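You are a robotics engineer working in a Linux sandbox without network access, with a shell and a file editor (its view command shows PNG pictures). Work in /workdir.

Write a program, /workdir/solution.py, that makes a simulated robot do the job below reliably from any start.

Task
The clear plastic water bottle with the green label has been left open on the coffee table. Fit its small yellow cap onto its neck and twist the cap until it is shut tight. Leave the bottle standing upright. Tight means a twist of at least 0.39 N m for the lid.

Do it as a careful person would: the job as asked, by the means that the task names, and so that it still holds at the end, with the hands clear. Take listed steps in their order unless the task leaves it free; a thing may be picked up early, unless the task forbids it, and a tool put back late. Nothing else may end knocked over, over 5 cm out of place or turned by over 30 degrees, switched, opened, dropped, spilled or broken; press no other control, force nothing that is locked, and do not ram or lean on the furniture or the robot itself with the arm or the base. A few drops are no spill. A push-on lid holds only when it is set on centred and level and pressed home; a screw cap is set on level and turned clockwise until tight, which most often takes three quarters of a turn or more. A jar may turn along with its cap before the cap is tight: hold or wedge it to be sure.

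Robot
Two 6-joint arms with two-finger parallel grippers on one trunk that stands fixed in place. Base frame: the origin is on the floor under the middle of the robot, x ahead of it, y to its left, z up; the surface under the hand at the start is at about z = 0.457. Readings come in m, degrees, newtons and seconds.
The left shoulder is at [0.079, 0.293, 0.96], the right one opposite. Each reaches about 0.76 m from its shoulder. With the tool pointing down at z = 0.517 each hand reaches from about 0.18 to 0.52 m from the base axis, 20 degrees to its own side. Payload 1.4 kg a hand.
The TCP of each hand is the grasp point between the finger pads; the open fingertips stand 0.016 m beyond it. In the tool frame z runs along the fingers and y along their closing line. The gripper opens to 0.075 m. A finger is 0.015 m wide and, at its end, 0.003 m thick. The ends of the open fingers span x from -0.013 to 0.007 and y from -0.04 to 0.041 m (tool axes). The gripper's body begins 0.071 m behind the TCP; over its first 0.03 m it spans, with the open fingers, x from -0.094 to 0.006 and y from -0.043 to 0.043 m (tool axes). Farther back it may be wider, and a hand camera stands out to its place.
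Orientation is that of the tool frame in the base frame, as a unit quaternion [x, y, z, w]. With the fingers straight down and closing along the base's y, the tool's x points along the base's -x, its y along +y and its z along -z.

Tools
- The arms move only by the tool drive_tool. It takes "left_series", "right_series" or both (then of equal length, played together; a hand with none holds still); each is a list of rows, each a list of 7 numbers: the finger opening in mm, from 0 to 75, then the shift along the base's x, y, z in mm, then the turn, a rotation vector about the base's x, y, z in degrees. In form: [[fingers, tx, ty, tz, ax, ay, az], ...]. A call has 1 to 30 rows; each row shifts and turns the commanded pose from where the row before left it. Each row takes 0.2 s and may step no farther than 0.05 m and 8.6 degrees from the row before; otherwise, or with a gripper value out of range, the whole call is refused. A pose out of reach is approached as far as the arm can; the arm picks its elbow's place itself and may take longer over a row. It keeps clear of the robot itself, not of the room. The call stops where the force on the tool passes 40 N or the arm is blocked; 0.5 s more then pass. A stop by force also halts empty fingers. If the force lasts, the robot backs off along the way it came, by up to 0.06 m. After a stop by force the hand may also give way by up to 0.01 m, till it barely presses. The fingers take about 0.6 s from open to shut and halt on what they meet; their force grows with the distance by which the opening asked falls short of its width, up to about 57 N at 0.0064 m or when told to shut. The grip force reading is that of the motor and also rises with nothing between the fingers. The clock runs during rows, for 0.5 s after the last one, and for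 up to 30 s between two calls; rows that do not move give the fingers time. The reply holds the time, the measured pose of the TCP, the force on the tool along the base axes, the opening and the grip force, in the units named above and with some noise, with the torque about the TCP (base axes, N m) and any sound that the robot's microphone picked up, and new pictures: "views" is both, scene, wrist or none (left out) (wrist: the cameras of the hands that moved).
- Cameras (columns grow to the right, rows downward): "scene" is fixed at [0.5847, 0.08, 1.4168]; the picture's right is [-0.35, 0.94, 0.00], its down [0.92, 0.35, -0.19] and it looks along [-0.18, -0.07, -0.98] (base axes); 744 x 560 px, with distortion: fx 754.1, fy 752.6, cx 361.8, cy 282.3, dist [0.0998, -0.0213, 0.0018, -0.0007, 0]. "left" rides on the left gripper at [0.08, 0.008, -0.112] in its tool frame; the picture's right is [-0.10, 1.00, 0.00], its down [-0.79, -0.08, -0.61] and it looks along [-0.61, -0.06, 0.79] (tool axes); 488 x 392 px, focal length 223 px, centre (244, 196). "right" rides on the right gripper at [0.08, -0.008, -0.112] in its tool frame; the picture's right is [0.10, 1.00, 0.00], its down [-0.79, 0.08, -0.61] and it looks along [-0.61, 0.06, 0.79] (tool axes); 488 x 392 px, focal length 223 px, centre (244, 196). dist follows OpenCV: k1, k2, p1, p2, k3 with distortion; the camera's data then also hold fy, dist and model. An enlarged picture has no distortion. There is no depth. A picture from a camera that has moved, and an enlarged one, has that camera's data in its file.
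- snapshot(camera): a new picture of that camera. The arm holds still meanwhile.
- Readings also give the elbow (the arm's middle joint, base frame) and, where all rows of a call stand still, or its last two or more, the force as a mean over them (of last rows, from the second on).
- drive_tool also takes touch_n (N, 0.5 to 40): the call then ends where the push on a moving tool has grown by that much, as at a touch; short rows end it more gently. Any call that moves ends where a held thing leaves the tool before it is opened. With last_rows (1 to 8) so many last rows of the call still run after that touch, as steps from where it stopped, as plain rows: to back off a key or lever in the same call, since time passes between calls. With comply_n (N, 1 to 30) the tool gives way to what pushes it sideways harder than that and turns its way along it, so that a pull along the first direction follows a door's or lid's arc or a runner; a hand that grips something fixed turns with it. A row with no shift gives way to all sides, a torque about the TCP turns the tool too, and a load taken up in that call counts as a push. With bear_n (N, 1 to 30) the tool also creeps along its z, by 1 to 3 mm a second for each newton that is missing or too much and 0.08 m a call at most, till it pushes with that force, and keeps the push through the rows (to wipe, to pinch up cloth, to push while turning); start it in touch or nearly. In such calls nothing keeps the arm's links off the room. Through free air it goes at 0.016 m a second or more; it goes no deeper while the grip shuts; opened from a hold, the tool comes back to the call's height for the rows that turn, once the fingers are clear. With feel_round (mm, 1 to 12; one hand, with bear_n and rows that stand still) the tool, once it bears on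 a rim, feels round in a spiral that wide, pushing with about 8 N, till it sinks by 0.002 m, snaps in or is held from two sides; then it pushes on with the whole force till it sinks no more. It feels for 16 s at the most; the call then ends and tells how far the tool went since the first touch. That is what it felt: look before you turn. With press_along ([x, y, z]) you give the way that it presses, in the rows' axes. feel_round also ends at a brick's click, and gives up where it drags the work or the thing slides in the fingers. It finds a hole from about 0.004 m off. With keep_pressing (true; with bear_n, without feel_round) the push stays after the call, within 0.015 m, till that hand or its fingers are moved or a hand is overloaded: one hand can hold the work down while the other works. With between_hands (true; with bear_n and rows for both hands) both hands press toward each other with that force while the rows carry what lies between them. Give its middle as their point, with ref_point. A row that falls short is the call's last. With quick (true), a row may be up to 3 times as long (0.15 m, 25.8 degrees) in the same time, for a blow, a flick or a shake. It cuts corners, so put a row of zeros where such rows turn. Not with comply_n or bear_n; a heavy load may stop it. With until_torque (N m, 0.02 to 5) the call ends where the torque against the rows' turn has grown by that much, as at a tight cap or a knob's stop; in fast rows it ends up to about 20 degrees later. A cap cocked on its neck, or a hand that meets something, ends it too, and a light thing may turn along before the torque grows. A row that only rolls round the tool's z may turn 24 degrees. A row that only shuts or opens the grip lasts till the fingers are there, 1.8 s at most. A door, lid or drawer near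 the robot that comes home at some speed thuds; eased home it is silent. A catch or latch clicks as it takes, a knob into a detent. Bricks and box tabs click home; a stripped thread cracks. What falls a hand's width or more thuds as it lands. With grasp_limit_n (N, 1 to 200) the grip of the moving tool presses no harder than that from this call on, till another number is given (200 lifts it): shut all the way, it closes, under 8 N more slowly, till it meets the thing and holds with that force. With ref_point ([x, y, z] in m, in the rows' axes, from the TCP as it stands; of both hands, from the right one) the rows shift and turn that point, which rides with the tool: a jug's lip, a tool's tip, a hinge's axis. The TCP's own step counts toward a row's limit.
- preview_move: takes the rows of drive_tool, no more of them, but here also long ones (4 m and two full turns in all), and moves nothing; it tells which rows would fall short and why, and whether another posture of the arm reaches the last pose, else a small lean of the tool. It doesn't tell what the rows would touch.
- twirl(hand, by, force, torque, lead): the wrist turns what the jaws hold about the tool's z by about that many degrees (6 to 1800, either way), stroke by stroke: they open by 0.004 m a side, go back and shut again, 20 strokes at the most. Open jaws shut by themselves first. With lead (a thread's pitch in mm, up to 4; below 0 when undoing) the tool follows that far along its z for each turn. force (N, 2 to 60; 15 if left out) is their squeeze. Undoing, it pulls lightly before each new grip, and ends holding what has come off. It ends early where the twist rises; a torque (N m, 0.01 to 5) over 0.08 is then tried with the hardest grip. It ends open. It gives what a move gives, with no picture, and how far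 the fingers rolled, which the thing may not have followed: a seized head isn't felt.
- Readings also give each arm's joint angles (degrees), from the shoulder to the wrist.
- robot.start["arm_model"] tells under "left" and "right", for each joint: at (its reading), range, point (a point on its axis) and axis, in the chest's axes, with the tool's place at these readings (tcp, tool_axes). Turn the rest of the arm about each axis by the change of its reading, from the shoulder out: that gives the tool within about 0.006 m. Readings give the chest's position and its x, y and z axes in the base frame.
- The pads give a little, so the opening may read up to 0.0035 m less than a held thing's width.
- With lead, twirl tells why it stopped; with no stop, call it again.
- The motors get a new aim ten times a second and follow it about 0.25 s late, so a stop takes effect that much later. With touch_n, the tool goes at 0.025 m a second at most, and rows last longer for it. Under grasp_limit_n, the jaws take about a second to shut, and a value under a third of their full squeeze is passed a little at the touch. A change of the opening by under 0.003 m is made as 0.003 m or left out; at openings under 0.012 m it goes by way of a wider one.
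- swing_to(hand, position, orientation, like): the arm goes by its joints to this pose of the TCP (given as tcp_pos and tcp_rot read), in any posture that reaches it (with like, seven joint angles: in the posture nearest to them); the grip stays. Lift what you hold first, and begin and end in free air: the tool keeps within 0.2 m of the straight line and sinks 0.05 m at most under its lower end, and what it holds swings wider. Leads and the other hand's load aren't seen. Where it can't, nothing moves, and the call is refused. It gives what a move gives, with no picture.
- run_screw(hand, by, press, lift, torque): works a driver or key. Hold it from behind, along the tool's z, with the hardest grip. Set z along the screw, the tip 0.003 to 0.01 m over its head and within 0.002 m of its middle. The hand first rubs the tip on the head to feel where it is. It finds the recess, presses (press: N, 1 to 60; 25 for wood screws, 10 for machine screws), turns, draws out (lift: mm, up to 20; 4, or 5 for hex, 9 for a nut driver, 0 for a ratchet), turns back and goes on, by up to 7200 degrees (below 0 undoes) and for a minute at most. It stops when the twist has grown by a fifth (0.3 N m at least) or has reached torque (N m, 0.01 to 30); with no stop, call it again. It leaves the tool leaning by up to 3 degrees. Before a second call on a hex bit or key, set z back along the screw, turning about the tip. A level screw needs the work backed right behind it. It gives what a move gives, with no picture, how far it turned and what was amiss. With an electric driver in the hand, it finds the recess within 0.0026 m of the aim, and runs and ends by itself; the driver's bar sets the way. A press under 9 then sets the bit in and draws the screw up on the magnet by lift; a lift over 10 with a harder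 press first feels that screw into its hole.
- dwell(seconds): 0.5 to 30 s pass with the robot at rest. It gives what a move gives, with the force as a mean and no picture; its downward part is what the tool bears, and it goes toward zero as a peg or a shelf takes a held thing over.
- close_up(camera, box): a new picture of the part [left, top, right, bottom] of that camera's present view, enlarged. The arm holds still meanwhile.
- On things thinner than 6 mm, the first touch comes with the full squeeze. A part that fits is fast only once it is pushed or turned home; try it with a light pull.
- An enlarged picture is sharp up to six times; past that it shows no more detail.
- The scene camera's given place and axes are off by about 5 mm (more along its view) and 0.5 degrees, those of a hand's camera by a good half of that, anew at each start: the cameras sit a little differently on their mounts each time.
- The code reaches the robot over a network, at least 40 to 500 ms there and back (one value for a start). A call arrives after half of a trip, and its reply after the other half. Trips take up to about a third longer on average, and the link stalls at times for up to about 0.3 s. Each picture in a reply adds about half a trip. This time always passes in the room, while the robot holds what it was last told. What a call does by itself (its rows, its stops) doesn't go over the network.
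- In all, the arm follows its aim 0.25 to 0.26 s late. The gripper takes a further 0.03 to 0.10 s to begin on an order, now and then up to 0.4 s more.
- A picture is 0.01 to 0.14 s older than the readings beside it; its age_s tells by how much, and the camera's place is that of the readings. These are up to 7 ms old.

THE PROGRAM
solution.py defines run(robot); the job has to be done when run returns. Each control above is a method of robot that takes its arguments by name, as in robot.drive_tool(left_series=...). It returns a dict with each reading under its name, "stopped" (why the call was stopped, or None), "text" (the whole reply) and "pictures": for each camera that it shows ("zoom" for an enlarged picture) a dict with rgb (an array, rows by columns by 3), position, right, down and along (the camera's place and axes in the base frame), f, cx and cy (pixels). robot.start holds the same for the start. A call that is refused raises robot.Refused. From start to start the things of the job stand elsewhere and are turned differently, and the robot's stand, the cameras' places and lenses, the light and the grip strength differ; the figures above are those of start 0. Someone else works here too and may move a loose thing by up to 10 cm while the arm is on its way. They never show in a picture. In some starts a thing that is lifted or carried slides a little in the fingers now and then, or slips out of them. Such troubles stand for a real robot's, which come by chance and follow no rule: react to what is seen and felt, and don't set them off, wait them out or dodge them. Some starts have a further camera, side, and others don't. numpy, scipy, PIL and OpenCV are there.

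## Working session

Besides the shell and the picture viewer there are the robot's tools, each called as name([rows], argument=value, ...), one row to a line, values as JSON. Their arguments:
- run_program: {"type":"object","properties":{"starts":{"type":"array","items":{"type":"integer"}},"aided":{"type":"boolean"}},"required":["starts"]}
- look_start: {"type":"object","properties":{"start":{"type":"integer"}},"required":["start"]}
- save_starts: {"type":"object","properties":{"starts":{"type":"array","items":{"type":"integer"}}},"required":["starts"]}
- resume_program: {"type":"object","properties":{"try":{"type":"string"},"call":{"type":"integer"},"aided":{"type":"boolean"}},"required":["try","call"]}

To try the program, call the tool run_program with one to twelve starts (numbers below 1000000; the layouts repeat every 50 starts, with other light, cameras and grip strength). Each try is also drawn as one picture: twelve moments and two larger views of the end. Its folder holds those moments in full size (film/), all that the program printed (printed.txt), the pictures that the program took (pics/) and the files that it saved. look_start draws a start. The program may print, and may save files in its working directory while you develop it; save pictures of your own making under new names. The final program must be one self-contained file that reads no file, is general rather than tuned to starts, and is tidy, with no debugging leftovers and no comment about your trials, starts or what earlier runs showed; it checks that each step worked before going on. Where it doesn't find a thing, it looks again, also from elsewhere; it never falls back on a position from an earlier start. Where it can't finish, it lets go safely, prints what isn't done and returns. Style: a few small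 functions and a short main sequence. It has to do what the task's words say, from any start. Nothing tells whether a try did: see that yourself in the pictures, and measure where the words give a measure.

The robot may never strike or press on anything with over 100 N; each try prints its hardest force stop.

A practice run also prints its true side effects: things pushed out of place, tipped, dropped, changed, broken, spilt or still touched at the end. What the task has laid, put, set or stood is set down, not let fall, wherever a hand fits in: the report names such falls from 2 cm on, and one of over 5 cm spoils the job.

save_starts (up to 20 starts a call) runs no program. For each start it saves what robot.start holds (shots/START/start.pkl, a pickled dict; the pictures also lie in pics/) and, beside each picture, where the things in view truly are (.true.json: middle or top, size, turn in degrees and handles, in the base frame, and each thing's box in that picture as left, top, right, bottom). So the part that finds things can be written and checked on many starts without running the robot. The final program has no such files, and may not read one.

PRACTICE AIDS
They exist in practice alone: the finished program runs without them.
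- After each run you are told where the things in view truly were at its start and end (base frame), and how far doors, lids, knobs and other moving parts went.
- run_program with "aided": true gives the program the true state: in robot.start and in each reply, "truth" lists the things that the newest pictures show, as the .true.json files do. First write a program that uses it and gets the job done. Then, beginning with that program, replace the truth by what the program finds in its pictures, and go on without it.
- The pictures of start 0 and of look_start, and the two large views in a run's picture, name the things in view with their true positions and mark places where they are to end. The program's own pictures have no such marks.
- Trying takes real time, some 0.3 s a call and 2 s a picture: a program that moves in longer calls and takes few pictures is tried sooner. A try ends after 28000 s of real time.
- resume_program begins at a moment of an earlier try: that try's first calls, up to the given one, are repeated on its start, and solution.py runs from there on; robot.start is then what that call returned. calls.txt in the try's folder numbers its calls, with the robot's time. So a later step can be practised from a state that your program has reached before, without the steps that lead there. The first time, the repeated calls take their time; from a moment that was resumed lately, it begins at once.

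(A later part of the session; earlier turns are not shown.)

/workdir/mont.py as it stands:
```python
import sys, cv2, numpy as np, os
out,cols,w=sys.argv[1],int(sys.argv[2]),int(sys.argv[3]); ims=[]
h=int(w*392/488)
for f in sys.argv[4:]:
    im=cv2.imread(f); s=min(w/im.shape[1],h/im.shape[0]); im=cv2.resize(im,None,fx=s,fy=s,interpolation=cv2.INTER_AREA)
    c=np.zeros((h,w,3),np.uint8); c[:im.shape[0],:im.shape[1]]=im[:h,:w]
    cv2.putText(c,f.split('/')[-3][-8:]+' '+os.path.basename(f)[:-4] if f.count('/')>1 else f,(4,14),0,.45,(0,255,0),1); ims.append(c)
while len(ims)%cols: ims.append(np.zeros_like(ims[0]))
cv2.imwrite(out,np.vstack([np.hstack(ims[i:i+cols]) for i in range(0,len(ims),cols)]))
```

```bash
cd /workdir; cat > core.py <<'E'
import cv2
import numpy as np
from scipy.optimize import least_squares
from scipy.spatial.transform import Rotation

TABLE = 0.457
UP = np.array([0.0, 0.0, 1.0])
PINCH = np.array([0.002, 0.0, 0.012])


class Trouble(Exception):
    """A step did not work and cannot be put right."""


def turn(vector):
    return cv2.Rodrigues(np.asarray(vector, float))[0]


def turn_between(start, end):
    return Rotation.from_matrix(end @ start.T).as_rotvec()


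def attitude(heading, tilt):
    """Tool axes with the fingers tilted from straight down toward a heading (degrees)."""
    return turn(np.radians(heading) * UP) @ turn([0, -np.radians(tilt), 0]) @ np.diag([-1.0, 1, -1])


def axes_of(pic):
    return np.array([pic["right"], pic["down"], pic["along"]]).T


def project(pic, points):
    local = (points - pic["position"]) @ axes_of(pic)
    x, y = np.moveaxis(local[..., :2] / np.maximum(local[..., 2:], 1e-3), -1, 0)
    if "dist" in pic:
        k1, k2, p1, p2, _ = pic["dist"]
        r2 = np.minimum(x * x + y * y, 4)
        gain = 1 + k1 * r2 + k2 * r2 ** 2
        x, y = (x * gain + 2 * p1 * x * y + p2 * (r2 + 2 * x * x),
                y * gain + 2 * p2 * x * y + p1 * (r2 + 2 * y * y))
    return np.stack([pic["cx"] + pic["f"] * x, pic["cy"] + pic.get("fy", pic["f"]) * y], -1) - 0.5


def sample(pic, image, points):
    pixels = project(pic, points).astype(np.float32)
    return cv2.remap(image.astype(np.float32), pixels[..., 0], pixels[..., 1], cv2.INTER_LINEAR)


def plane(height, step):
    x, y = np.meshgrid(np.arange(0.15, 0.85, step), np.arange(-0.3, 0.4, step), indexing="ij")
    return np.dstack([x, y, np.full_like(x, height)])


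def blur(image, sigma):
    return cv2.GaussianBlur(image, (0, 0), sigma)


def shifted(pic, error):
    right, down, along = (turn(error[3:]) @ axes_of(pic)).T
    return dict(pic, position=pic["position"] + error[:3], right=right, down=down, along=along)


def bare_wood(top_view):
    red, green, blue = np.moveaxis(blur(top_view, 1), -1, 0) + 1
    mask = (abs(red / green - 1.5) < 0.35) & (abs(green / blue - 1.38) < 0.33) & (red > 25)
    return cv2.erode(cv2.morphologyEx(mask.astype(np.float32), cv2.MORPH_OPEN, np.ones((15, 15))), np.ones((7, 7)))


def grain(top_view, mask, scale):
    shade = np.log(top_view.sum(-1) + 10) * mask
    return blur(shade, scale) / (blur(mask, scale) + 1e-3) - blur(shade, 4 * scale) / (blur(mask, 4 * scale) + 1e-3)


def match_grain(scene, pic, guess, step=0.002):
    """Error of a hand camera's pose and its covariance, by laying its view of the wood over the scene's."""
    grid = plane(TABLE, step)
    fixed = sample(scene, scene["rgb"], grid)
    wood, error, prior = bare_wood(fixed), guess.copy(), np.diag([0.02 ** -2] * 3 + [0.1 ** -2] * 3)
    for scale in [8] * 4 + [5] * 4 + [3] * 3 + [2] * 3 + [1.3] * 4:
        view = shifted(pic, error)
        moving, rays = sample(view, pic["rgb"], grid), grid - view["position"]
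        mask = wood * bare_wood(moving) * (np.linalg.norm(rays, axis=-1) < -3 * rays[..., 2]).astype(np.float32)
        used = cv2.erode(mask, np.ones((5, 5))) > 0
        if used.sum() < 1500:
            return None
        a, b = (g / g[used].std() for g in (grain(fixed, mask, scale), grain(moving, mask, scale)))
        slope, rays, misfit = np.dstack(np.gradient((a + b) / 2, step))[used], rays[used], (b - a)[used]
        slope = np.c_[slope, -(slope * rays[:, :2]).sum(1) / rays[:, 2]]
        jac = -np.c_[slope, np.cross(rays, slope)]
        weight = 1 / (5 * np.median(abs(misfit)) ** 2 + misfit ** 2) / (5 * scale ** 2)
        spread = np.linalg.inv(jac.T * weight @ jac + prior)
        error -= spread @ (jac.T * weight @ misfit + prior @ (error - guess))
    return (error, spread) if np.corrcoef(a[used], b[used])[0, 1] > 0.55 else None


class Hand:
    """One arm with its gripper and camera. Poses are true ones: the readings, corrected by learnt offsets."""

    def __init__(self, robot, side):
        model = {key: np.array(value, float) for key, value in robot.start["arm_model"][side].items()}
        self.robot, self.side, self.opening = robot, side, 75
        self.live = np.linalg.norm(model["axis"], axis=1) > 0.5
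        self.zero, self.limits, self.axes = (model[key][self.live] for key in ("at", "range", "axis"))
        chest = np.array(robot.start["chest position"])
        self.pivots, self.home = model["point"][self.live] + chest, (model["tcp"] + chest, model["tool_axes"].T)
        self.offsets, self.doubt = np.zeros(12), np.diag(np.square([0.02] * 3 + [0.04] * 3 + [0.01] * 3 + [0.002] * 3))
        self.read(robot.start)
        self.aim = self.reading

    def read(self, reply):
        self.reply = {key[len(self.side) + 1:]: value for key, value in reply.items() if key.startswith(self.side)}
        self.joints = np.array(self.reply["joint angles"])[self.live]
        self.reading = np.array(self.reply["tcp_pos"]), Rotation.from_quat(self.reply["tcp_rot"]).as_matrix()

    def forward(self, joints):
        """Tool place, tool axes and Jacobian at these joint readings."""
        rot, shift, pivots, axes = np.eye(3), np.zeros(3), [], []
        for axis, pivot, angle in zip(self.axes, self.pivots, np.radians(joints - self.zero)):
            pivots.append(rot @ pivot + shift)
            axes.append(rot @ axis)
            rot = rot @ turn(axis * angle)
            shift = pivots[-1] - rot @ pivot
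        place = rot @ self.home[0] + shift
        return place, rot @ self.home[1], np.vstack([np.cross(axes, place - pivots).T, np.transpose(axes)])

    def solve(self, place, rot, joints=None):
        """Joint readings for a pose, and the degrees left to the nearest limit (negative: out of reach)."""
        joints, weight = self.zero if joints is None else joints, np.array([1, 1, 1, 0.2, 0.2, 0.2])
        for _ in range(40):
            now, now_rot, jac = self.forward(joints)
            miss, jac = weight * np.r_[place - now, turn_between(now_rot, rot)], weight[:, None] * jac
            if np.linalg.norm(miss) < 3e-4:
                return joints, abs(joints[:, None] - self.limits).min()
            step = np.degrees(jac.T @ np.linalg.solve(jac @ jac.T + 1e-4 * np.eye(6), miss))
            joints = np.clip(joints + step / max(1, abs(step).max() / 25), *self.limits.T)
        return joints, -1000 * np.linalg.norm(miss)

    def effect(self, joints, camera=None):
        """How the offsets (joints, arm's foot, camera mount) shift and turn the tool or its camera."""
        place, rot, jac = self.forward(joints)
        if camera is not None:
            jac[:3] += np.cross(jac[3:].T, camera - place).T
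        return np.hstack([jac, np.eye(6, 3), np.eye(6, 3) @ rot * (camera is not None)])

    def pose(self):
        error = self.effect(self.joints) @ self.offsets
        return self.reading[0] + error[:3], turn(error[3:]) @ self.reading[1]

    def as_read(self, place, rot):
        error = self.effect(self.solve(place, rot, self.joints)[0]) @ self.offsets
        return place - error[:3], turn(-error[3:]) @ rot

    def corrected(self, pic):
        return shifted(pic, self.effect(self.joints, pic["position"]) @ self.offsets)

    def look(self):
        return self.robot.snapshot(camera=self.side)["pictures"][self.side]

    def calibrate(self, scene, pic):
        effect = self.effect(self.joints, pic["position"])
        found = match_grain(scene, pic, effect @ self.offsets)
        if found:
            noise = 4 * found[1] + np.diag(np.square([0.0015] * 3 + [0.004] * 3))
            gain = self.doubt @ effect.T @ np.linalg.inv(effect @ self.doubt @ effect.T + noise)
            self.offsets = self.offsets + gain @ (found[0] - effect @ self.offsets)
            self.doubt = self.doubt - gain @ effect @ self.doubt
        return found is not None

    def drive(self, aims, **options):
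        """Send the commanded pose through these poses, one row each; tells why it stopped early, if it did."""
        rows = []
        for place, rot in aims:
            rows.append([float(v) for v in (self.opening, *1000 * (place - self.aim[0]),
                                            *np.degrees(turn_between(self.aim[1], rot)))])
            self.aim = place, rot
        for first in range(0, len(rows), 30):
            reply = self.robot.drive_tool(**{self.side + "_series": rows[first:first + 30]}, **options)
            self.read(reply)
            if reply["stopped"]:
                self.aim = self.reading
                return reply["stopped"]

    def glide(self, place, rot, step=0.03, **options):
        start, start_rot = self.aim
        swing = turn_between(start_rot, rot)
        count = int(max(np.linalg.norm(place - start) / step, np.degrees(np.linalg.norm(swing)) / 8)) + 1
        return self.drive([(start + (place - start) * k / count, turn(swing * k / count) @ start_rot)
                           for k in range(1, count + 1)], **options)

    def move(self, place, rot, within=None, **options):
        """Go straight to a pose; with `within`, take up the joints' lag until the tool is that near."""
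        place, rot = self.as_read(place, rot)
        stopped = self.glide(place, rot, **options)
        for _ in range(8 if within else 0):
            miss, twist = place - self.reading[0], turn_between(self.reading[1], rot)
            if stopped or np.linalg.norm(miss) < within:
                break
            stopped = self.glide(self.aim[0] + 0.8 * miss, turn(0.5 * twist) @ self.aim[1])
        return stopped

    def nudge(self, shift, **options):
        return self.glide(self.aim[0] + shift, self.aim[1], **options)

    def grip(self, opening, force=200):
        self.opening = opening
        self.drive([self.aim] * 3, grasp_limit_n=force)
        return self.reply["width"]
E
cat > devlib.py <<'E'
import pickle, os
np.set_printoptions(suppress=True,linewidth=200,precision=1)
class Log:
    def __init__(s, robot):
        s.r=robot; s.start=robot.start; s.Refused=robot.Refused; s.n=0; s.items=[('start',{},robot.start)]; s.things={}; s.f=open('notes.txt','w'); s.see(robot.start); s.out=robot.start
    def see(s,o):
        for t in o.get('truth') or []: s.things[t['name']]=t
    def __getattr__(s,name):
        def call(**kw):
            out=getattr(s.r,name)(**kw); s.n+=1; s.items.append((name,kw,out)); s.see(out); s.out=out
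            if out.get('stopped'): s.note('   STOP',out['stopped'])
            snd=[l for l in out['text'].split('\n') if not l.startswith(('time','left_','right_','chest','head pan','left joints','right joints')) and 'times;' not in l and l.strip()]
            if snd: s.note('   TEXT',snd)
            return out
        return call
    def note(s,*a): print(s.n,*a,file=s.f); s.f.flush()
    def save(s): pickle.dump(s.items,open('log.pkl','wb'))
def zoom(robot,hand,pic,P,half):
    h,w=pic['rgb'].shape[:2]; hv=half*h/w; u,v=project(pic,np.array(P))
    u=np.clip(u,half,w-half); v=np.clip(v,hv,h-hv)
    return robot.close_up(camera=hand,box=[int(u-half),int(v-hv),int(u+half),int(v+hv)])['pictures']['zoom']
def state(r,h,tag=''):
    p,R=h.pose(); t=r.things.get('lid',{}); b=r.things.get('water bottle',{})
    r.note(tag,h.side,'pinch',(p+R@PINCH)*1000,'lag',(h.reading[0]-h.aim[0])*1000,np.degrees(turn_between(h.aim[1],h.reading[1])),'F',h.reply['ft_force'],'M',h.reply['moment'],'w',h.reply['width'],h.reply['grip_force'],'| lid',t.get('centre'),t.get('yaw'),t.get('tilt'),{k:v for k,v in t.items() if k not in('name','centre','yaw','tilt','size','foot_top_z','box')},'bot',b.get('centre'),b.get('yaw'),b.get('tilt'))
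E
cat > exp.py <<'E'
def run(robot):
    r=Log(robot); sc=r.start['pictures']['scene']
    try:
        L,R=Hand(r,'left'),Hand(r,'right')
        for h in (L,R): r.note(h.calibrate(sc,r.start['pictures'][h.side]),np.degrees(h.offsets[:6]),h.offsets[6:]*1000)
        B=np.array(r.things['water bottle']['centre']); C=np.array(r.things['lid']['centre'])
        az=np.degrees(np.arctan2(C[1]+.3,C[0]-.06)); A=attitude(az,45); A2=attitude(az,20)
        R.move(C+[0,0,.17]-.06*A2[:,2],A2); pic=R.look(); r.note(R.calibrate(sc,pic),np.degrees(R.offsets[:6]),R.offsets[6:]*1000)
        R.move(C+[0,0,.06]-.04*A[:,2],A,within=.002); pic=R.look(); r.note(R.calibrate(sc,pic),np.degrees(R.offsets[:6]),R.offsets[6:]*1000)
        p,Q=R.pose(); z=zoom(r,'right',R.corrected(pic),p+.016*Q[:,2],85)
        state(r,R,'hover')
        R.opening=55
        R.move(C-A@PINCH+[0,0,.025],A,within=.0015); state(r,R,'above'); pic=R.look(); z=zoom(r,'right',R.corrected(pic),C,70)
        for dz in (.012,.006,.003,0,-.003,-.006,-.009,-.012):
            if dz>.005: R.move(C-A@PINCH+[0,0,dz],A,within=.001)
            else: R.nudge(np.array([0,0,-.003]))
            state(r,R,'down %g'%dz)
        pic=R.look(); z=zoom(r,'right',R.corrected(pic),C,70)
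    finally: r.save()
E
cat core.py devlib.py exp.py > solution.py
```

```text
(no output)
```

run_program(starts=[22], aided=true)

```text
start 22: the program ran to its end; ended at 21 s after 23 calls; force stops 1, the hardest at 46 N; side effects: none; picture: runs/005_start22/film.png
truly, at the start (base frame, m): water bottle middle [0.369, 0.1, 0.563], turned -6.0 degrees; cologne pump middle [0.381, 0.298, 0.621], slid to -0.0 (shut 0.0, open 0.014); lid middle [0.516, -0.049, 0.463], turned -135.0 degrees; lemon cologne bottle middle [0.389, 0.29, 0.526], turned -135.0 degrees
truly, at the end (base frame, m): water bottle middle [0.369, 0.1, 0.563], turned -6.0 degrees; lid middle [0.516, -0.049, 0.463], turned -135.0 degrees; television remote channel four key middle [0.605, 0.15, 0.477], slid to -0.0 (shut 0.0, open 0.003); air conditioner remote power key middle [0.693, 0.085, 0.477], slid to -0.0 (shut 0.0, open 0.003); television remote channel three key middle [0.588, 0.167, 0.477], slid to -0.0 (shut 0.0, open 0.003); television remote channel two key middle [0.622, 0.167, 0.477], slid to -0.0 (shut 0.0, open 0.003); television remote channel one key middle [0.605, 0.184, 0.477], slid to -0.0 (shut 0.0, open 0.003); television remote last channel key middle [0.643, 0.188, 0.477], slid to -0.0 (shut 0.0, open 0.003); air conditioner remote warmer key middle [0.72, 0.129, 0.477], slid to -0.0 (shut 0.0, open 0.003); air conditioner remote middle [0.728, 0.12, 0.466], turned 135.0 degrees; air conditioner remote cooler key middle [0.737, 0.112, 0.477], slid to -0.0 (shut 0.0, open 0.003); television remote softer key middle [0.626, 0.205, 0.477], slid to -0.0 (shut 0.0, open 0.003); television remote middle [0.643, 0.205, 0.466], turned -45.0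 degrees; cologne pump middle [0.381, 0.298, 0.621], slid to -0.0 (shut 0.0, open 0.014); television remote next channel key middle [0.666, 0.211, 0.477], slid to -0.0 (shut 0.0, open 0.003); air conditioner remote mode key middle [0.753, 0.145, 0.477], slid to -0.0 (shut 0.0, open 0.003)
truly, parts that move: cologne pump slides from 0 (shut) to 14 (open) mm: -0 at the start, -0 to -0 on the way, -0 at the end; television remote channel four key slides from 0 (shut) to 3 (open) mm: -0 at the start, -0 to -0 on the way, -0 at the end; air conditioner remote power key slides from 0 (shut) to 3 (open) mm: -0 at the start, -0 to -0 on the way, -0 at the end; television remote channel three key slides from 0 (shut) to 3 (open) mm: -0 at the start, -0 to -0 on the way, -0 at the end; television remote channel two key slides from 0 (shut) to 3 (open) mm: -0 at the start, -0 to -0 on the way, -0 at the end; television remote channel one key slides from 0 (shut) to 3 (open) mm: -0 at the start, -0 to -0 on the way, -0 at the end; television remote last channel key slides from 0 (shut) to 3 (open) mm: -0 at the start, -0 to -0 on the way, -0 at the end; air conditioner remote warmer key slides from 0 (shut) to 3 (open) mm: -0 at the start, -0 to -0 on the way, -0 at the end
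```

```bash
cd /workdir; d=$(ls -d runs/* | tail -1); cat $d/notes.txt | cut -c1-260; python3 mont.py m.png 4 488 $(ls $d/pics/*.png | grep -v 000_ | grep -v scene)
```

```text
0 True [-0.  -0.5 -0.2 -1.1 -0.4  1.3] [-7.1 -1.4  0.6  0.3 -0.1 -0. ]
0 False [0. 0. 0. 0. 0. 0.] [0. 0. 0. 0. 0. 0.]
2    TEXT ['taken']
2 True [ 0.   0.3  0.2  0.7  2.1 -0.4] [ 0.1  1.1 -0.9 -0.   0.   0. ]
5    TEXT ['taken']
5 True [-0.1  0.1  0.3  0.7  2.  -0.6] [ 0.2  1.9 -0.9 -0.1  0.1  0.3]
6 hover right pinch [498.8 -58.7 542.2] lag [3.5 1.1 4.3] [ 0.  -0.3  0. ] F [-0.1, 2.1, -1.5] M [-0.07, -0.01, -0.07] w 0.0749 0.0 | lid [0.516, -0.049, 0.463] -135.0 0 {} bot [0.369, 0.1, 0.563] -6.0 0
8 above right pinch [516.  -49.2 486.9] lag [2.6 0.9 4.4] [ 0.1 -0.7  0.2] F [-3.8, -1.0, 3.8] M [-0.04, -0.06, -0.02] w 0.0551 0.0 | lid [0.516, -0.049, 0.463] -135.0 0 {} bot [0.369, 0.1, 0.563] -6.0 0
9    TEXT ['taken']
13 down 0.012 right pinch [516.8 -48.4 475. ] lag [2.3 1.7 4.2] [-0.2 -0.7  0.2] F [-3.0, -1.7, 4.5] M [-0.06, 0.0, -0.02] w 0.0551 0.1 | lid [0.516, -0.049, 0.463] -135.0 0 {} bot [0.369, 0.1, 0.563] -6.0 0
15 down 0.006 right pinch [515.6 -48.7 468.5] lag [2.7 1.8 3.9] [-0.  -0.5  0.2] F [-1.8, -0.7, 3.3] M [-0.04, 0.02, -0.03] w 0.0551 0.1 | lid [0.516, -0.049, 0.463] -135.0 0 {} bot [0.369, 0.1, 0.563] -6.0 0
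16 down 0.003 right pinch [515.7 -48.7 465.3] lag [2.8 1.8 3.7] [ 0.1 -0.7  0.1] F [-2.9, -2.2, 5.3] M [0.0, -0.03, 0.0] w 0.0551 0.0 | lid [0.516, -0.049, 0.463] -135.0 0 {} bot [0.369, 0.1, 0.563] -6.0 0
17 down 0 right pinch [516.3 -48.7 463.1] lag [3.3 1.8 4.5] [ 0.1 -0.8  0.1] F [-3.7, -1.9, 5.9] M [-0.01, 0.02, 0.02] w 0.0551 0.0 | lid [0.516, -0.049, 0.463] -135.0 0 {} bot [0.369, 0.1, 0.563] -6.0 0
18 down -0.003 right pinch [515.4 -48.9 461. ] lag [2.5 1.5 5.4] [ 0.1 -0.7  0.2] F [-6.0, -4.4, 10.0] M [0.12, 0.0, 0.07] w 0.0547 0.0 | lid [0.516, -0.049, 0.463] -135.0 0 {} bot [0.369, 0.1, 0.563] -6.0 0
19 down -0.006 right pinch [515.5 -48.5 460.8] lag [2.6 1.9 8.2] [ 0.1 -0.4  0.2] F [-8.8, -4.4, 12.8] M [-0.01, 0.04, 0.01] w 0.0547 0.1 | lid [0.516, -0.049, 0.463] -135.0 0 {} bot [0.369, 0.1, 0.563] -6.0 0
20 down -0.009 right pinch [515.5 -48.5 460. ] lag [ 2.7  2.  10.5] [-0.  -0.2  0.2] F [-17.4, -8.6, 25.3] M [-0.12, 0.09, -0.06] w 0.0547 0.1 | lid [0.516, -0.049, 0.463] -135.0 0 {} bot [0.369, 0.1, 0.563] -6.0 0
21    STOP stopped in row 1 (right hand): the force on the tool passed its limit at 46 N (the readings are from after the stop); the commanded pose is now the measured one
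21    TEXT ['stops so far: 1, the hardest at 46 N', 'stopped in row 1 (right hand): the force on the tool passed its limit at 46 N (the readings are from after the stop); the commanded pose is now the measured one']
21 down -0.012 right pinch [515.9 -48.5 461.8] lag [0. 0. 0.] [0. 0. 0.] F [1.6, 0.9, -0.6] M [-0.04, 0.04, -0.01] w 0.0551 0.0 | lid [0.516, -0.049, 0.463] -135.0 0 {} bot [0.369, 0.1, 0.563] -6.0 0
22    TEXT ['taken']
```

View /workdir/m.png

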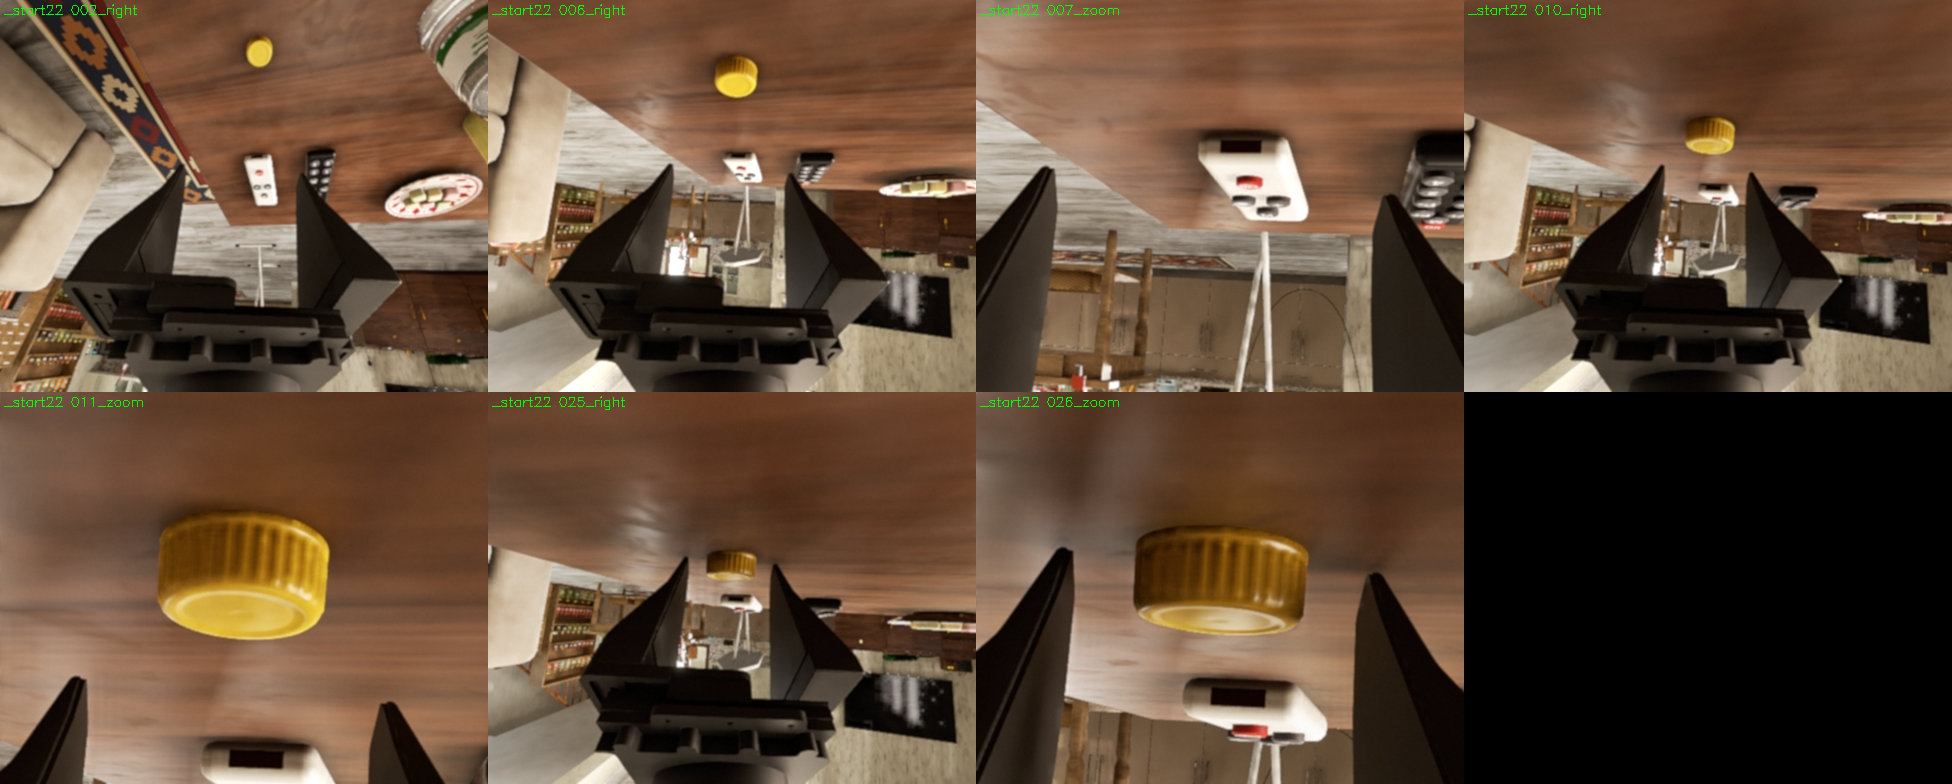

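```bash
cd /workdir; cat > exp.py <<'E'
def run(robot):
    r=Log(robot); sc=r.start['pictures']['scene']
    try:
        L,R=Hand(r,'left'),Hand(r,'right')
        for h in (L,R): h.calibrate(sc,r.start['pictures'][h.side])
        B=np.array(r.things['water bottle']['centre']); C=np.array(r.things['lid']['centre'])
        L.move(np.array([.3,.33,.85]),attitude(0,0))
        az=np.degrees(np.arctan2(C[1]+.3,C[0]-.06)); A=attitude(az,45); A2=attitude(az,20)
        R.move(C+[0,0,.17]-.06*A2[:,2],A2); pic=R.look(); R.calibrate(sc,pic)
        R.move(C+[0,0,.06]-.04*A[:,2],A); pic=R.look(); R.calibrate(sc,pic)
        R.opening=55
        R.move(C-A@PINCH+[0,0,.02],A,within=.0015)
        R.move(C-A@PINCH+[0,0,.001],A,within=.001); state(r,R,'down')
        R.grip(0,20); state(r,R,'grip')
        R.nudge(np.array([0,0,.05])); pic=R.look(); state(r,R,'lift'); p,Q=R.pose(); zoom(r,'right',R.corrected(pic),p+Q@PINCH,45)
        R.move(C+[0,0,.28],A)
        az=np.degrees(np.arctan2(B[1]+.3,B[0]-.06)); A=attitude(az,45)
        N=np.array([B[0],B[1],.67])
        R.move(N-A@PINCH+[0,0,.06],A,within=.002); pic=R.look(); state(r,R,'over')
        off=np.zeros(3)
        for dz in (.03,.018,.012):
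            p,Q=R.pose(); off=np.array(r.things['lid']['centre'])-(p+Q@PINCH); r.note('off',off*1000)
            R.move(N-A@PINCH+[0,0,dz]-off,A,within=.0007); pic=R.look(); state(r,R,'near'); zoom(r,'right',R.corrected(pic),N-off,60)
        for k in range(8):
            R.nudge(np.array([0,0,-.002]),views='wrist'); state(r,R,'down')
            if k%2: zoom(r,'right',R.corrected(r.out['pictures']['right']),N-off,60)
    finally: r.save()
E
sed -i "s/and 'times;' not in l and l.strip()/and 'times;' not in l and l.strip() not in ('','taken')/" devlib.py
cat core.py devlib.py exp.py > solution.py
```

```text
(no output)
```

run_program(starts=[22], aided=true)

```text
start 22: the program ran to its end; ended at 46 s after 47 calls; force stops 0; side effects: water bottle/cap is still touched; picture: runs/006_start22/film.png
truly, at the start (base frame, m): water bottle middle [0.369, 0.1, 0.563], turned -6.0 degrees; cologne pump middle [0.381, 0.298, 0.621], slid to -0.0 (shut 0.0, open 0.014); lid middle [0.516, -0.049, 0.463], turned -135.0 degrees; lemon cologne bottle middle [0.389, 0.29, 0.526], turned -135.0 degrees
truly, at the end (base frame, m): water bottle middle [0.37, 0.101, 0.564], turned -6.0 degrees; lid middle [0.37, 0.102, 0.67], turned -112.0 degrees; cologne pump middle [0.381, 0.298, 0.621], slid to -0.0 (shut 0.0, open 0.014); lemon cologne bottle middle [0.389, 0.29, 0.526], turned -135.0 degrees; television remote channel three key middle [0.588, 0.167, 0.477], slid to -0.0 (shut 0.0, open 0.003); television remote channel four key middle [0.605, 0.15, 0.477], slid to -0.0 (shut 0.0, open 0.003); television remote channel one key middle [0.605, 0.184, 0.477], slid to -0.0 (shut 0.0, open 0.003); television remote channel two key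 middle [0.622, 0.167, 0.477], slid to -0.0 (shut 0.0, open 0.003); television remote softer key middle [0.626, 0.205, 0.477], slid to -0.0 (shut 0.0, open 0.003); television remote last channel key middle [0.643, 0.188, 0.477], slid to -0.0 (shut 0.0, open 0.003); television remote middle [0.643, 0.205, 0.466], turned -45.0 degrees; television remote louder key middle [0.649, 0.228, 0.477], slid to -0.0 (shut 0.0, open 0.003); television remote next channel key middle [0.666, 0.211, 0.477], slid to -0.0 (shut 0.0, open 0.003); backgammon checker middle [0.153, 0.334, 0.469], turned -135.0 degrees; backgammon checker middle [0.128, 0.309, 0.469], turned -135.0 degrees; air conditioner remote power key middle [0.693, 0.085, 0.477], slid to -0.0 (shut 0.0, open 0.003)
truly, parts that move: cologne pump slides from 0 (shut) to 14 (open) mm: -0 at the start, -0 to -0 on the way, -0 at the end; television remote channel four key slides from 0 (shut) to 3 (open) mm: -0 at the start, -0 to -0 on the way, -0 at the end; air conditioner remote power key slides from 0 (shut) to 3 (open) mm: -0 at the start, -0 to -0 on the way, -0 at the end; television remote channel three key slides from 0 (shut) to 3 (open) mm: -0 at the start, -0 to -0 on the way, -0 at the end; television remote channel two key slides from 0 (shut) to 3 (open) mm: -0 at the start, -0 to -0 on the way, -0 at the end; television remote channel one key slides from 0 (shut) to 3 (open) mm: -0 at the start, -0 to -0 on the way, -0 at the end; television remote last channel key slides from 0 (shut) to 3 (open) mm: -0 at the start, -0 to -0 on the way, -0 at the end; air conditioner remote warmer key slides from 0 (shut) to 3 (open) mm: -0 at the start, -0 to -0 on the way, -0 at the end
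```

```bash
cd /workdir; d=$(ls -d runs/* | tail -1); cat $d/notes.txt | cut -c1-260; python3 mont.py m.png 4 488 $(ls $d/pics/*zoom.png)
```

```text
12 down right pinch [516.6 -48.9 463.4] lag [4.  0.9 4.8] [ 0.3 -0.7  0.2] F [-3.1, -1.6, 3.9] M [0.02, -0.06, -0.01] w 0.0551 0.1 | lid [0.516, -0.049, 0.463] -135.0 0 {} bot [0.369, 0.1, 0.563] -6.0 0
13 grip right pinch [517.1 -49.2 463.4] lag [4.5 0.6 4.8] [ 0.2 -0.6  0. ] F [0.4, 0.3, 0.7] M [-0.05, 0.05, -0.04] w 0.0308 16.2 | lid [0.516, -0.05, 0.463] -135.0 0 {} bot [0.369, 0.1, 0.563] -6.0 0
15 lift right pinch [507.8 -54.3 502.3] lag [-4.6 -4.5 -6.3] [-0.3  0.5  0.1] F [2.5, 2.1, -1.4] M [-0.05, 0.04, -0.02] w 0.0308 16.0 | lid [0.506, -0.055, 0.502] -135.0 1 {} bot [0.369, 0.1, 0.563] -6.0 0
21 over right pinch [369.  100.5 728.1] lag [-2.1 -4.9 -8.8] [-0.8  0.6  0. ] F [0.7, 1.5, -3.7] M [0.02, -0.03, 0.01] w 0.0308 16.3 | lid [0.367, 0.094, 0.724] -112.0 1 {} bot [0.369, 0.1, 0.563] -6.0 0
21 off [-2.  -6.5 -4.1]
24 near right pinch [371.4 106.2 704.2] lag [ 0.2 -1.3  2.7] [-0.1 -0.1  0.3] F [-3.9, -5.6, 4.3] M [0.02, 0.0, 0.03] w 0.0308 15.6 | lid [0.37, 0.1, 0.701] -112.0 0 {} bot [0.369, 0.1, 0.563] -6.0 0
25 off [-1.4 -6.2 -3.2]
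29 near right pinch [370.3 106.7 691. ] lag [ 1.2 -0.7  2.8] [0.  0.  0.3] F [-0.2, -1.1, 1.3] M [-0.05, 0.06, 0.01] w 0.0308 15.9 | lid [0.37, 0.1, 0.688] -112.0 0 {} bot [0.369, 0.1, 0.563] -6.0 0
30 off [-0.3 -6.7 -3. ]
34 near right pinch [369.6 106.5 684.9] lag [ 0.3 -1.5  2.5] [0.  0.2 0.1] F [-0.7, -1.7, 3.9] M [-0.12, 0.05, 0.08] w 0.0308 16.1 | lid [0.369, 0.1, 0.682] -112.0 0 {} bot [0.369, 0.1, 0.563] -6.0 0
36 down right pinch [369.4 107.6 684. ] lag [ 0.1 -0.5  3.6] [0.1 0.2 0.1] F [0.6, 0.4, 0.4] M [-0.06, 0.12, 0.02] w 0.0308 15.6 | lid [0.369, 0.1, 0.681] -112.0 0 {} bot [0.369, 0.1, 0.563] -6.0 0
37 down right pinch [369.  106.8 680.7] lag [-0.3 -1.2  2.3] [ 0.1  0.2 -0.1] F [-1.5, -3.2, 3.3] M [-0.04, 0.07, 0.01] w 0.0308 16.3 | lid [0.368, 0.1, 0.678] -112.0 0 {} bot [0.369, 0.1, 0.563] -6.0 0
39 down right pinch [369.3 107.1 680.1] lag [-0.1 -0.9  3.7] [ 0.1  0.1 -0.1] F [-0.9, -1.9, 3.0] M [-0.04, 0.09, 0.06] w 0.0308 15.7 | lid [0.369, 0.1, 0.677] -112.0 0 {} bot [0.369, 0.1, 0.563] -6.0 0
40 down right pinch [370.1 107.9 677.7] lag [ 0.7 -0.1  3.3] [ 0.3 -0.  -0. ] F [-1.0, -2.8, 1.9] M [0.0, -0.02, 0.02] w 0.0308 16.3 | lid [0.369, 0.101, 0.675] -112.0 0 {} bot [0.369, 0.1, 0.563] -6.0 0
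42 down right pinch [370.1 107.7 676.3] lag [ 0.7 -0.3  3.9] [ 0.1  0.1 -0.1] F [-0.5, -2.2, 2.6] M [-0.01, 0.04, 0.0] w 0.0308 15.8 | lid [0.369, 0.101, 0.673] -112.0 0 {} bot [0.369, 0.1, 0.563] -6.0 0
43 down right pinch [369.5 107.1 673.1] lag [ 0.1 -0.9  2.7] [ 0.1  0.1 -0.1] F [-1.7, -2.4, 2.6] M [-0.06, 0.07, 0.01] w 0.0308 15.6 | lid [0.369, 0.1, 0.67] -112.0 0 {} bot [0.369, 0.1, 0.564] -6.0 0
45 down right pinch [369.4 107.4 672.9] lag [ 0.1 -0.6  4.5] [ 0.2  0.1 -0. ] F [-3.1, -2.2, 4.8] M [-0.11, 0.13, 0.0] w 0.0308 16.4 | lid [0.369, 0.1, 0.67] -112.0 0 {} bot [0.369, 0.1, 0.564] -6.0 0
46 down right pinch [370.5 108.9 672.9] lag [1.1 0.8 6.4] [ 0.4 -0.1 -0. ] F [-2.5, -2.9, 5.1] M [-0.14, 0.13, 0.02] w 0.0308 16.0 | lid [0.37, 0.102, 0.67] -112.0 0 {} bot [0.37, 0.101, 0.564] -6.0 1
```

View /workdir/m.png

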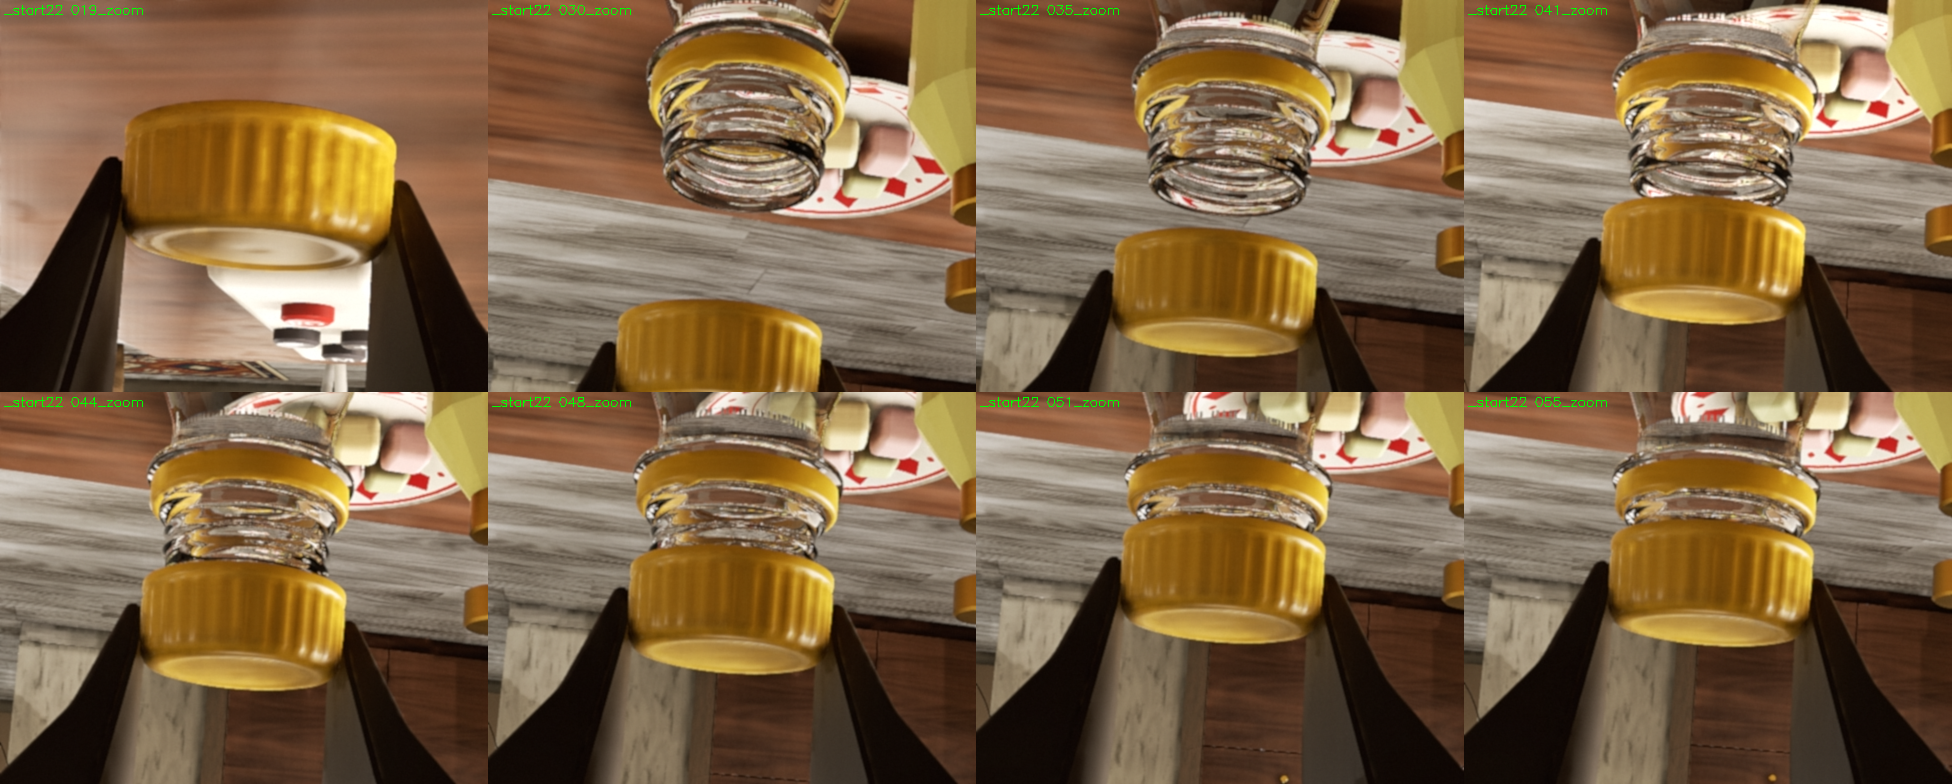

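```bash
cd /workdir; python3 - <<'E'
s=open('devlib.py').read()
s=s.replace("s.r=robot; s.start=robot.start;","s.old=[]; s.r=robot; s.start=robot.start\n        if 'arm_model' not in robot.start or robot.start['time']>0:\n            a,n=open('/workdir/replay.txt').read().split(); s.old=pickle.load(open('/workdir/runs/'+a+'/log.pkl','rb'))[:int(n)+1]; s.start=s.old[0][2]\n        s.x=0;")
s=s.replace("('start',{},robot.start)]","('start',{},s.start)]").replace("s.see(robot.start); s.out=robot.start","s.see(s.start); s.out=s.start")
s=s.replace("out=getattr(s.r,name)(**kw); s.n+=1;","s.n+=1\n            if s.n<len(s.old): out=s.old[s.n][2]; assert s.old[s.n][0]==name,(s.n,name)\n            else: out=getattr(s.r,name)(**kw)\n            s.x=0;")
s=s.replace("def note(s,*a): print(s.n,*a,file=s.f); s.f.flush()","def note(s,*a):\n        if s.n>=len(s.old)-1: print(s.n,*a,file=s.f); s.f.flush()")
open('devlib.py','w').write(s)
s=open('exp.py').read()
s=s.replace("for k in range(8):","for k in range(7):").replace("    finally: r.save()\n",'''        R.grip(60); state(r,R,'open')
        R.nudge(-.07*A[:,2]); state(r,R,'back')
        G=np.array([B[0],B[1],.56]); H=attitude(az+45,75); R.opening=75
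        fwd=lambda a:np.array([np.cos(np.radians(a)),np.sin(np.radians(a)),0])
        for k in (1,2,3): R.move(N+[0,0,.03]-.09*fwd(az+15*k),attitude(az+15*k,45))
        R.move(G-.09*fwd(az+45),H,within=.003); r.note(R.joints); pic=R.look(); state(r,R,'side')
        R.move(G-.055*fwd(az+45)-off*[1,1,0],H,within=.001); pic=R.look()
        R.move(G-off*[1,1,0],H,within=.001,step=.01); state(r,R,'around')
        R.grip(0,25); state(r,R,'held'); R.look()
        rad=np.degrees(np.arctan2(B[1]-.3,B[0]-.06)); C=np.array(r.things['lid']['centre']); A=attitude(rad+95,10)
        L.move(C-A@PINCH+[0,0,.14],A); pic=L.look(); r.note(L.calibrate(sc,pic)); L.opening=55
        L.move(C-A@PINCH+[0,0,.03],A,within=.001); pic=L.look(); state(r,L,'over'); z=zoom(r,'left',L.corrected(pic),C,70)
        r.note('true cap in zoom',project(L.corrected(z),C)); r.snapshot(camera='scene')
    finally: r.save()
''')
open('exp.py','w').write(s)
E
echo "006_start22 45" > replay.txt; cat core.py devlib.py exp.py > solution.py
```

```text
(no output)
```

resume_program(try="runs/006_start22", call=45, aided=true)

```text
start 22: the program ran to its end; ended at 70 s after 23 calls; force stops 0; side effects: water bottle is still touched; picture: runs/007_start22/film.png
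truly, at the start (base frame, m): water bottle middle [0.369, 0.1, 0.563], turned -6.0 degrees; cologne pump middle [0.381, 0.298, 0.621], slid to -0.0 (shut 0.0, open 0.014); lid middle [0.516, -0.049, 0.463], turned -135.0 degrees; lemon cologne bottle middle [0.389, 0.29, 0.526], turned -135.0 degrees
truly, at the end (base frame, m): water bottle middle [0.37, 0.101, 0.564], turned -7.0 degrees; lid middle [0.371, 0.101, 0.67], turned -113.0 degrees; lemon cologne bottle middle [0.389, 0.29, 0.526], turned -135.0 degrees; cologne pump middle [0.381, 0.298, 0.621], slid to -0.0 (shut 0.0, open 0.014); television remote channel three key middle [0.588, 0.167, 0.477], slid to -0.0 (shut 0.0, open 0.003); television remote channel four key middle [0.605, 0.15, 0.477], slid to -0.0 (shut 0.0, open 0.003); television remote channel one key middle [0.605, 0.184, 0.477], slid to -0.0 (shut 0.0, open 0.003); television remote channel two key middle [0.622, 0.167, 0.477], slid to -0.0 (shut 0.0, open 0.003); television remote softer key middle [0.626, 0.205, 0.477], slid to -0.0 (shut 0.0, open 0.003); television remote last channel key middle [0.643, 0.188, 0.477], slid to -0.0 (shut 0.0, open 0.003); television remote middle [0.643, 0.205, 0.466], turned -45.0 degrees; television remote louder key middle [0.649, 0.228, 0.477], slid to -0.0 (shut 0.0, open 0.003); television remote next channel key middle [0.666, 0.211, 0.477], slid to -0.0 (shut 0.0, open 0.003); backgammon checker middle [0.153, 0.334, 0.469], turned -135.0 degrees; backgammon checker middle [0.128, 0.309, 0.469], turned -135.0 degrees; air conditioner remote power key middle [0.693, 0.085, 0.477], slid to -0.0 (shut 0.0, open 0.003)
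truly, parts that move: cologne pump slides from 0 (shut) to 14 (open) mm: -0 at the start, -0 to -0 on the way, -0 at the end; television remote channel four key slides from 0 (shut) to 3 (open) mm: -0 at the start, -0 to -0 on the way, -0 at the end; air conditioner remote power key slides from 0 (shut) to 3 (open) mm: -0 at the start, -0 to -0 on the way, -0 at the end; television remote channel three key slides from 0 (shut) to 3 (open) mm: -0 at the start, -0 to -0 on the way, -0 at the end; television remote channel two key slides from 0 (shut) to 3 (open) mm: -0 at the start, -0 to -0 on the way, -0 at the end; television remote channel one key slides from 0 (shut) to 3 (open) mm: -0 at the start, -0 to -0 on the way, -0 at the end; television remote last channel key slides from 0 (shut) to 3 (open) mm: -0 at the start, -0 to -0 on the way, -0 at the end; air conditioner remote warmer key slides from 0 (shut) to 3 (open) mm: -0 at the start, -0 to -0 on the way, -0 at the end
```

```bash
cd /workdir; d=$(ls -d runs/* | tail -1); cat $d/notes.txt | cut -c1-260; head -3 $d/calls.txt; tail -2 $d/calls.txt; python3 mont.py m.png 4 488 $(ls $d/pics/*.png | tail -7)
```

```text
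45 down right pinch [369.4 107.4 672.9] lag [ 0.1 -0.6  4.5] [ 0.2  0.1 -0. ] F [-3.1, -2.2, 4.8] M [-0.11, 0.13, 0.0] w 0.0308 16.4 | lid [0.369, 0.1, 0.67] -112.0 0 {} bot [0.369, 0.1, 0.564] -6.0 0
46 open right pinch [369.5 107.7 672.9] lag [ 0.2 -0.3  4.5] [ 0.2  0.1 -0. ] F [-2.0, -3.1, 3.4] M [-0.05, 0.04, 0.01] w 0.06 0.0 | lid [0.369, 0.1, 0.67] -112.0 0 {} bot [0.369, 0.1, 0.563] -6.0 0
47 back right pinch [339.5  68.2 713.1] lag [ 0.5 -0.8 -5.1] [-0.3  0.4 -0. ] F [3.4, 3.4, -3.5] M [0.01, 0.05, 0.06] w 0.06 0.2 | lid [0.369, 0.1, 0.67] -112.0 0 {} bot [0.369, 0.1, 0.563] -6.0 0
51 [ 25.7  92.9  91.9 -54.6  21.7 -38.2]
52 side right pinch [379.6  23.1 556.7] lag [0.5 1.2 1.8] [-0.3 -0.1  0.1] F [-1.4, -0.6, 4.8] M [-0.08, 0.0, -0.04] w 0.0749 0.2 | lid [0.369, 0.1, 0.67] -112.0 0 {} bot [0.369, 0.1, 0.563] -6.0 0
58 around right pinch [368.2 118.1 555.3] lag [1.6 0.8 5.2] [ 0.6 -0.3  0.3] F [-1.7, -2.4, 4.9] M [0.01, 0.01, 0.06] w 0.0749 0.1 | lid [0.369, 0.1, 0.67] -112.0 0 {} bot [0.369, 0.1, 0.563] -6.0 0
59 held right pinch [365.5 118.5 554.4] lag [-0.9  1.2  4.3] [0.4 0.3 0.7] F [-1.5, -1.7, 2.9] M [-0.05, 0.01, 0.0] w 0.0616 21.2 | lid [0.371, 0.101, 0.67] -113.0 1 {} bot [0.37, 0.101, 0.564] -7.0 1
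62 True
66 over left pinch [371.  100.8 699.4] lag [ 2.8 -3.   4. ] [-0.6 -0.4 -0. ] F [0.8, -0.6, 1.4] M [-0.06, 0.05, -0.02] w 0.0551 0.1 | lid [0.371, 0.101, 0.67] -113.0 0 {} bot [0.37, 0.101, 0.564] -7.0 0
67 true cap in zoom [246.3 198.3]
1 3.2 s drive_tool
2 5.2 s drive_tool
3 5.4 s snapshot
67 69.7 s close_up
68 69.9 s snapshot
```

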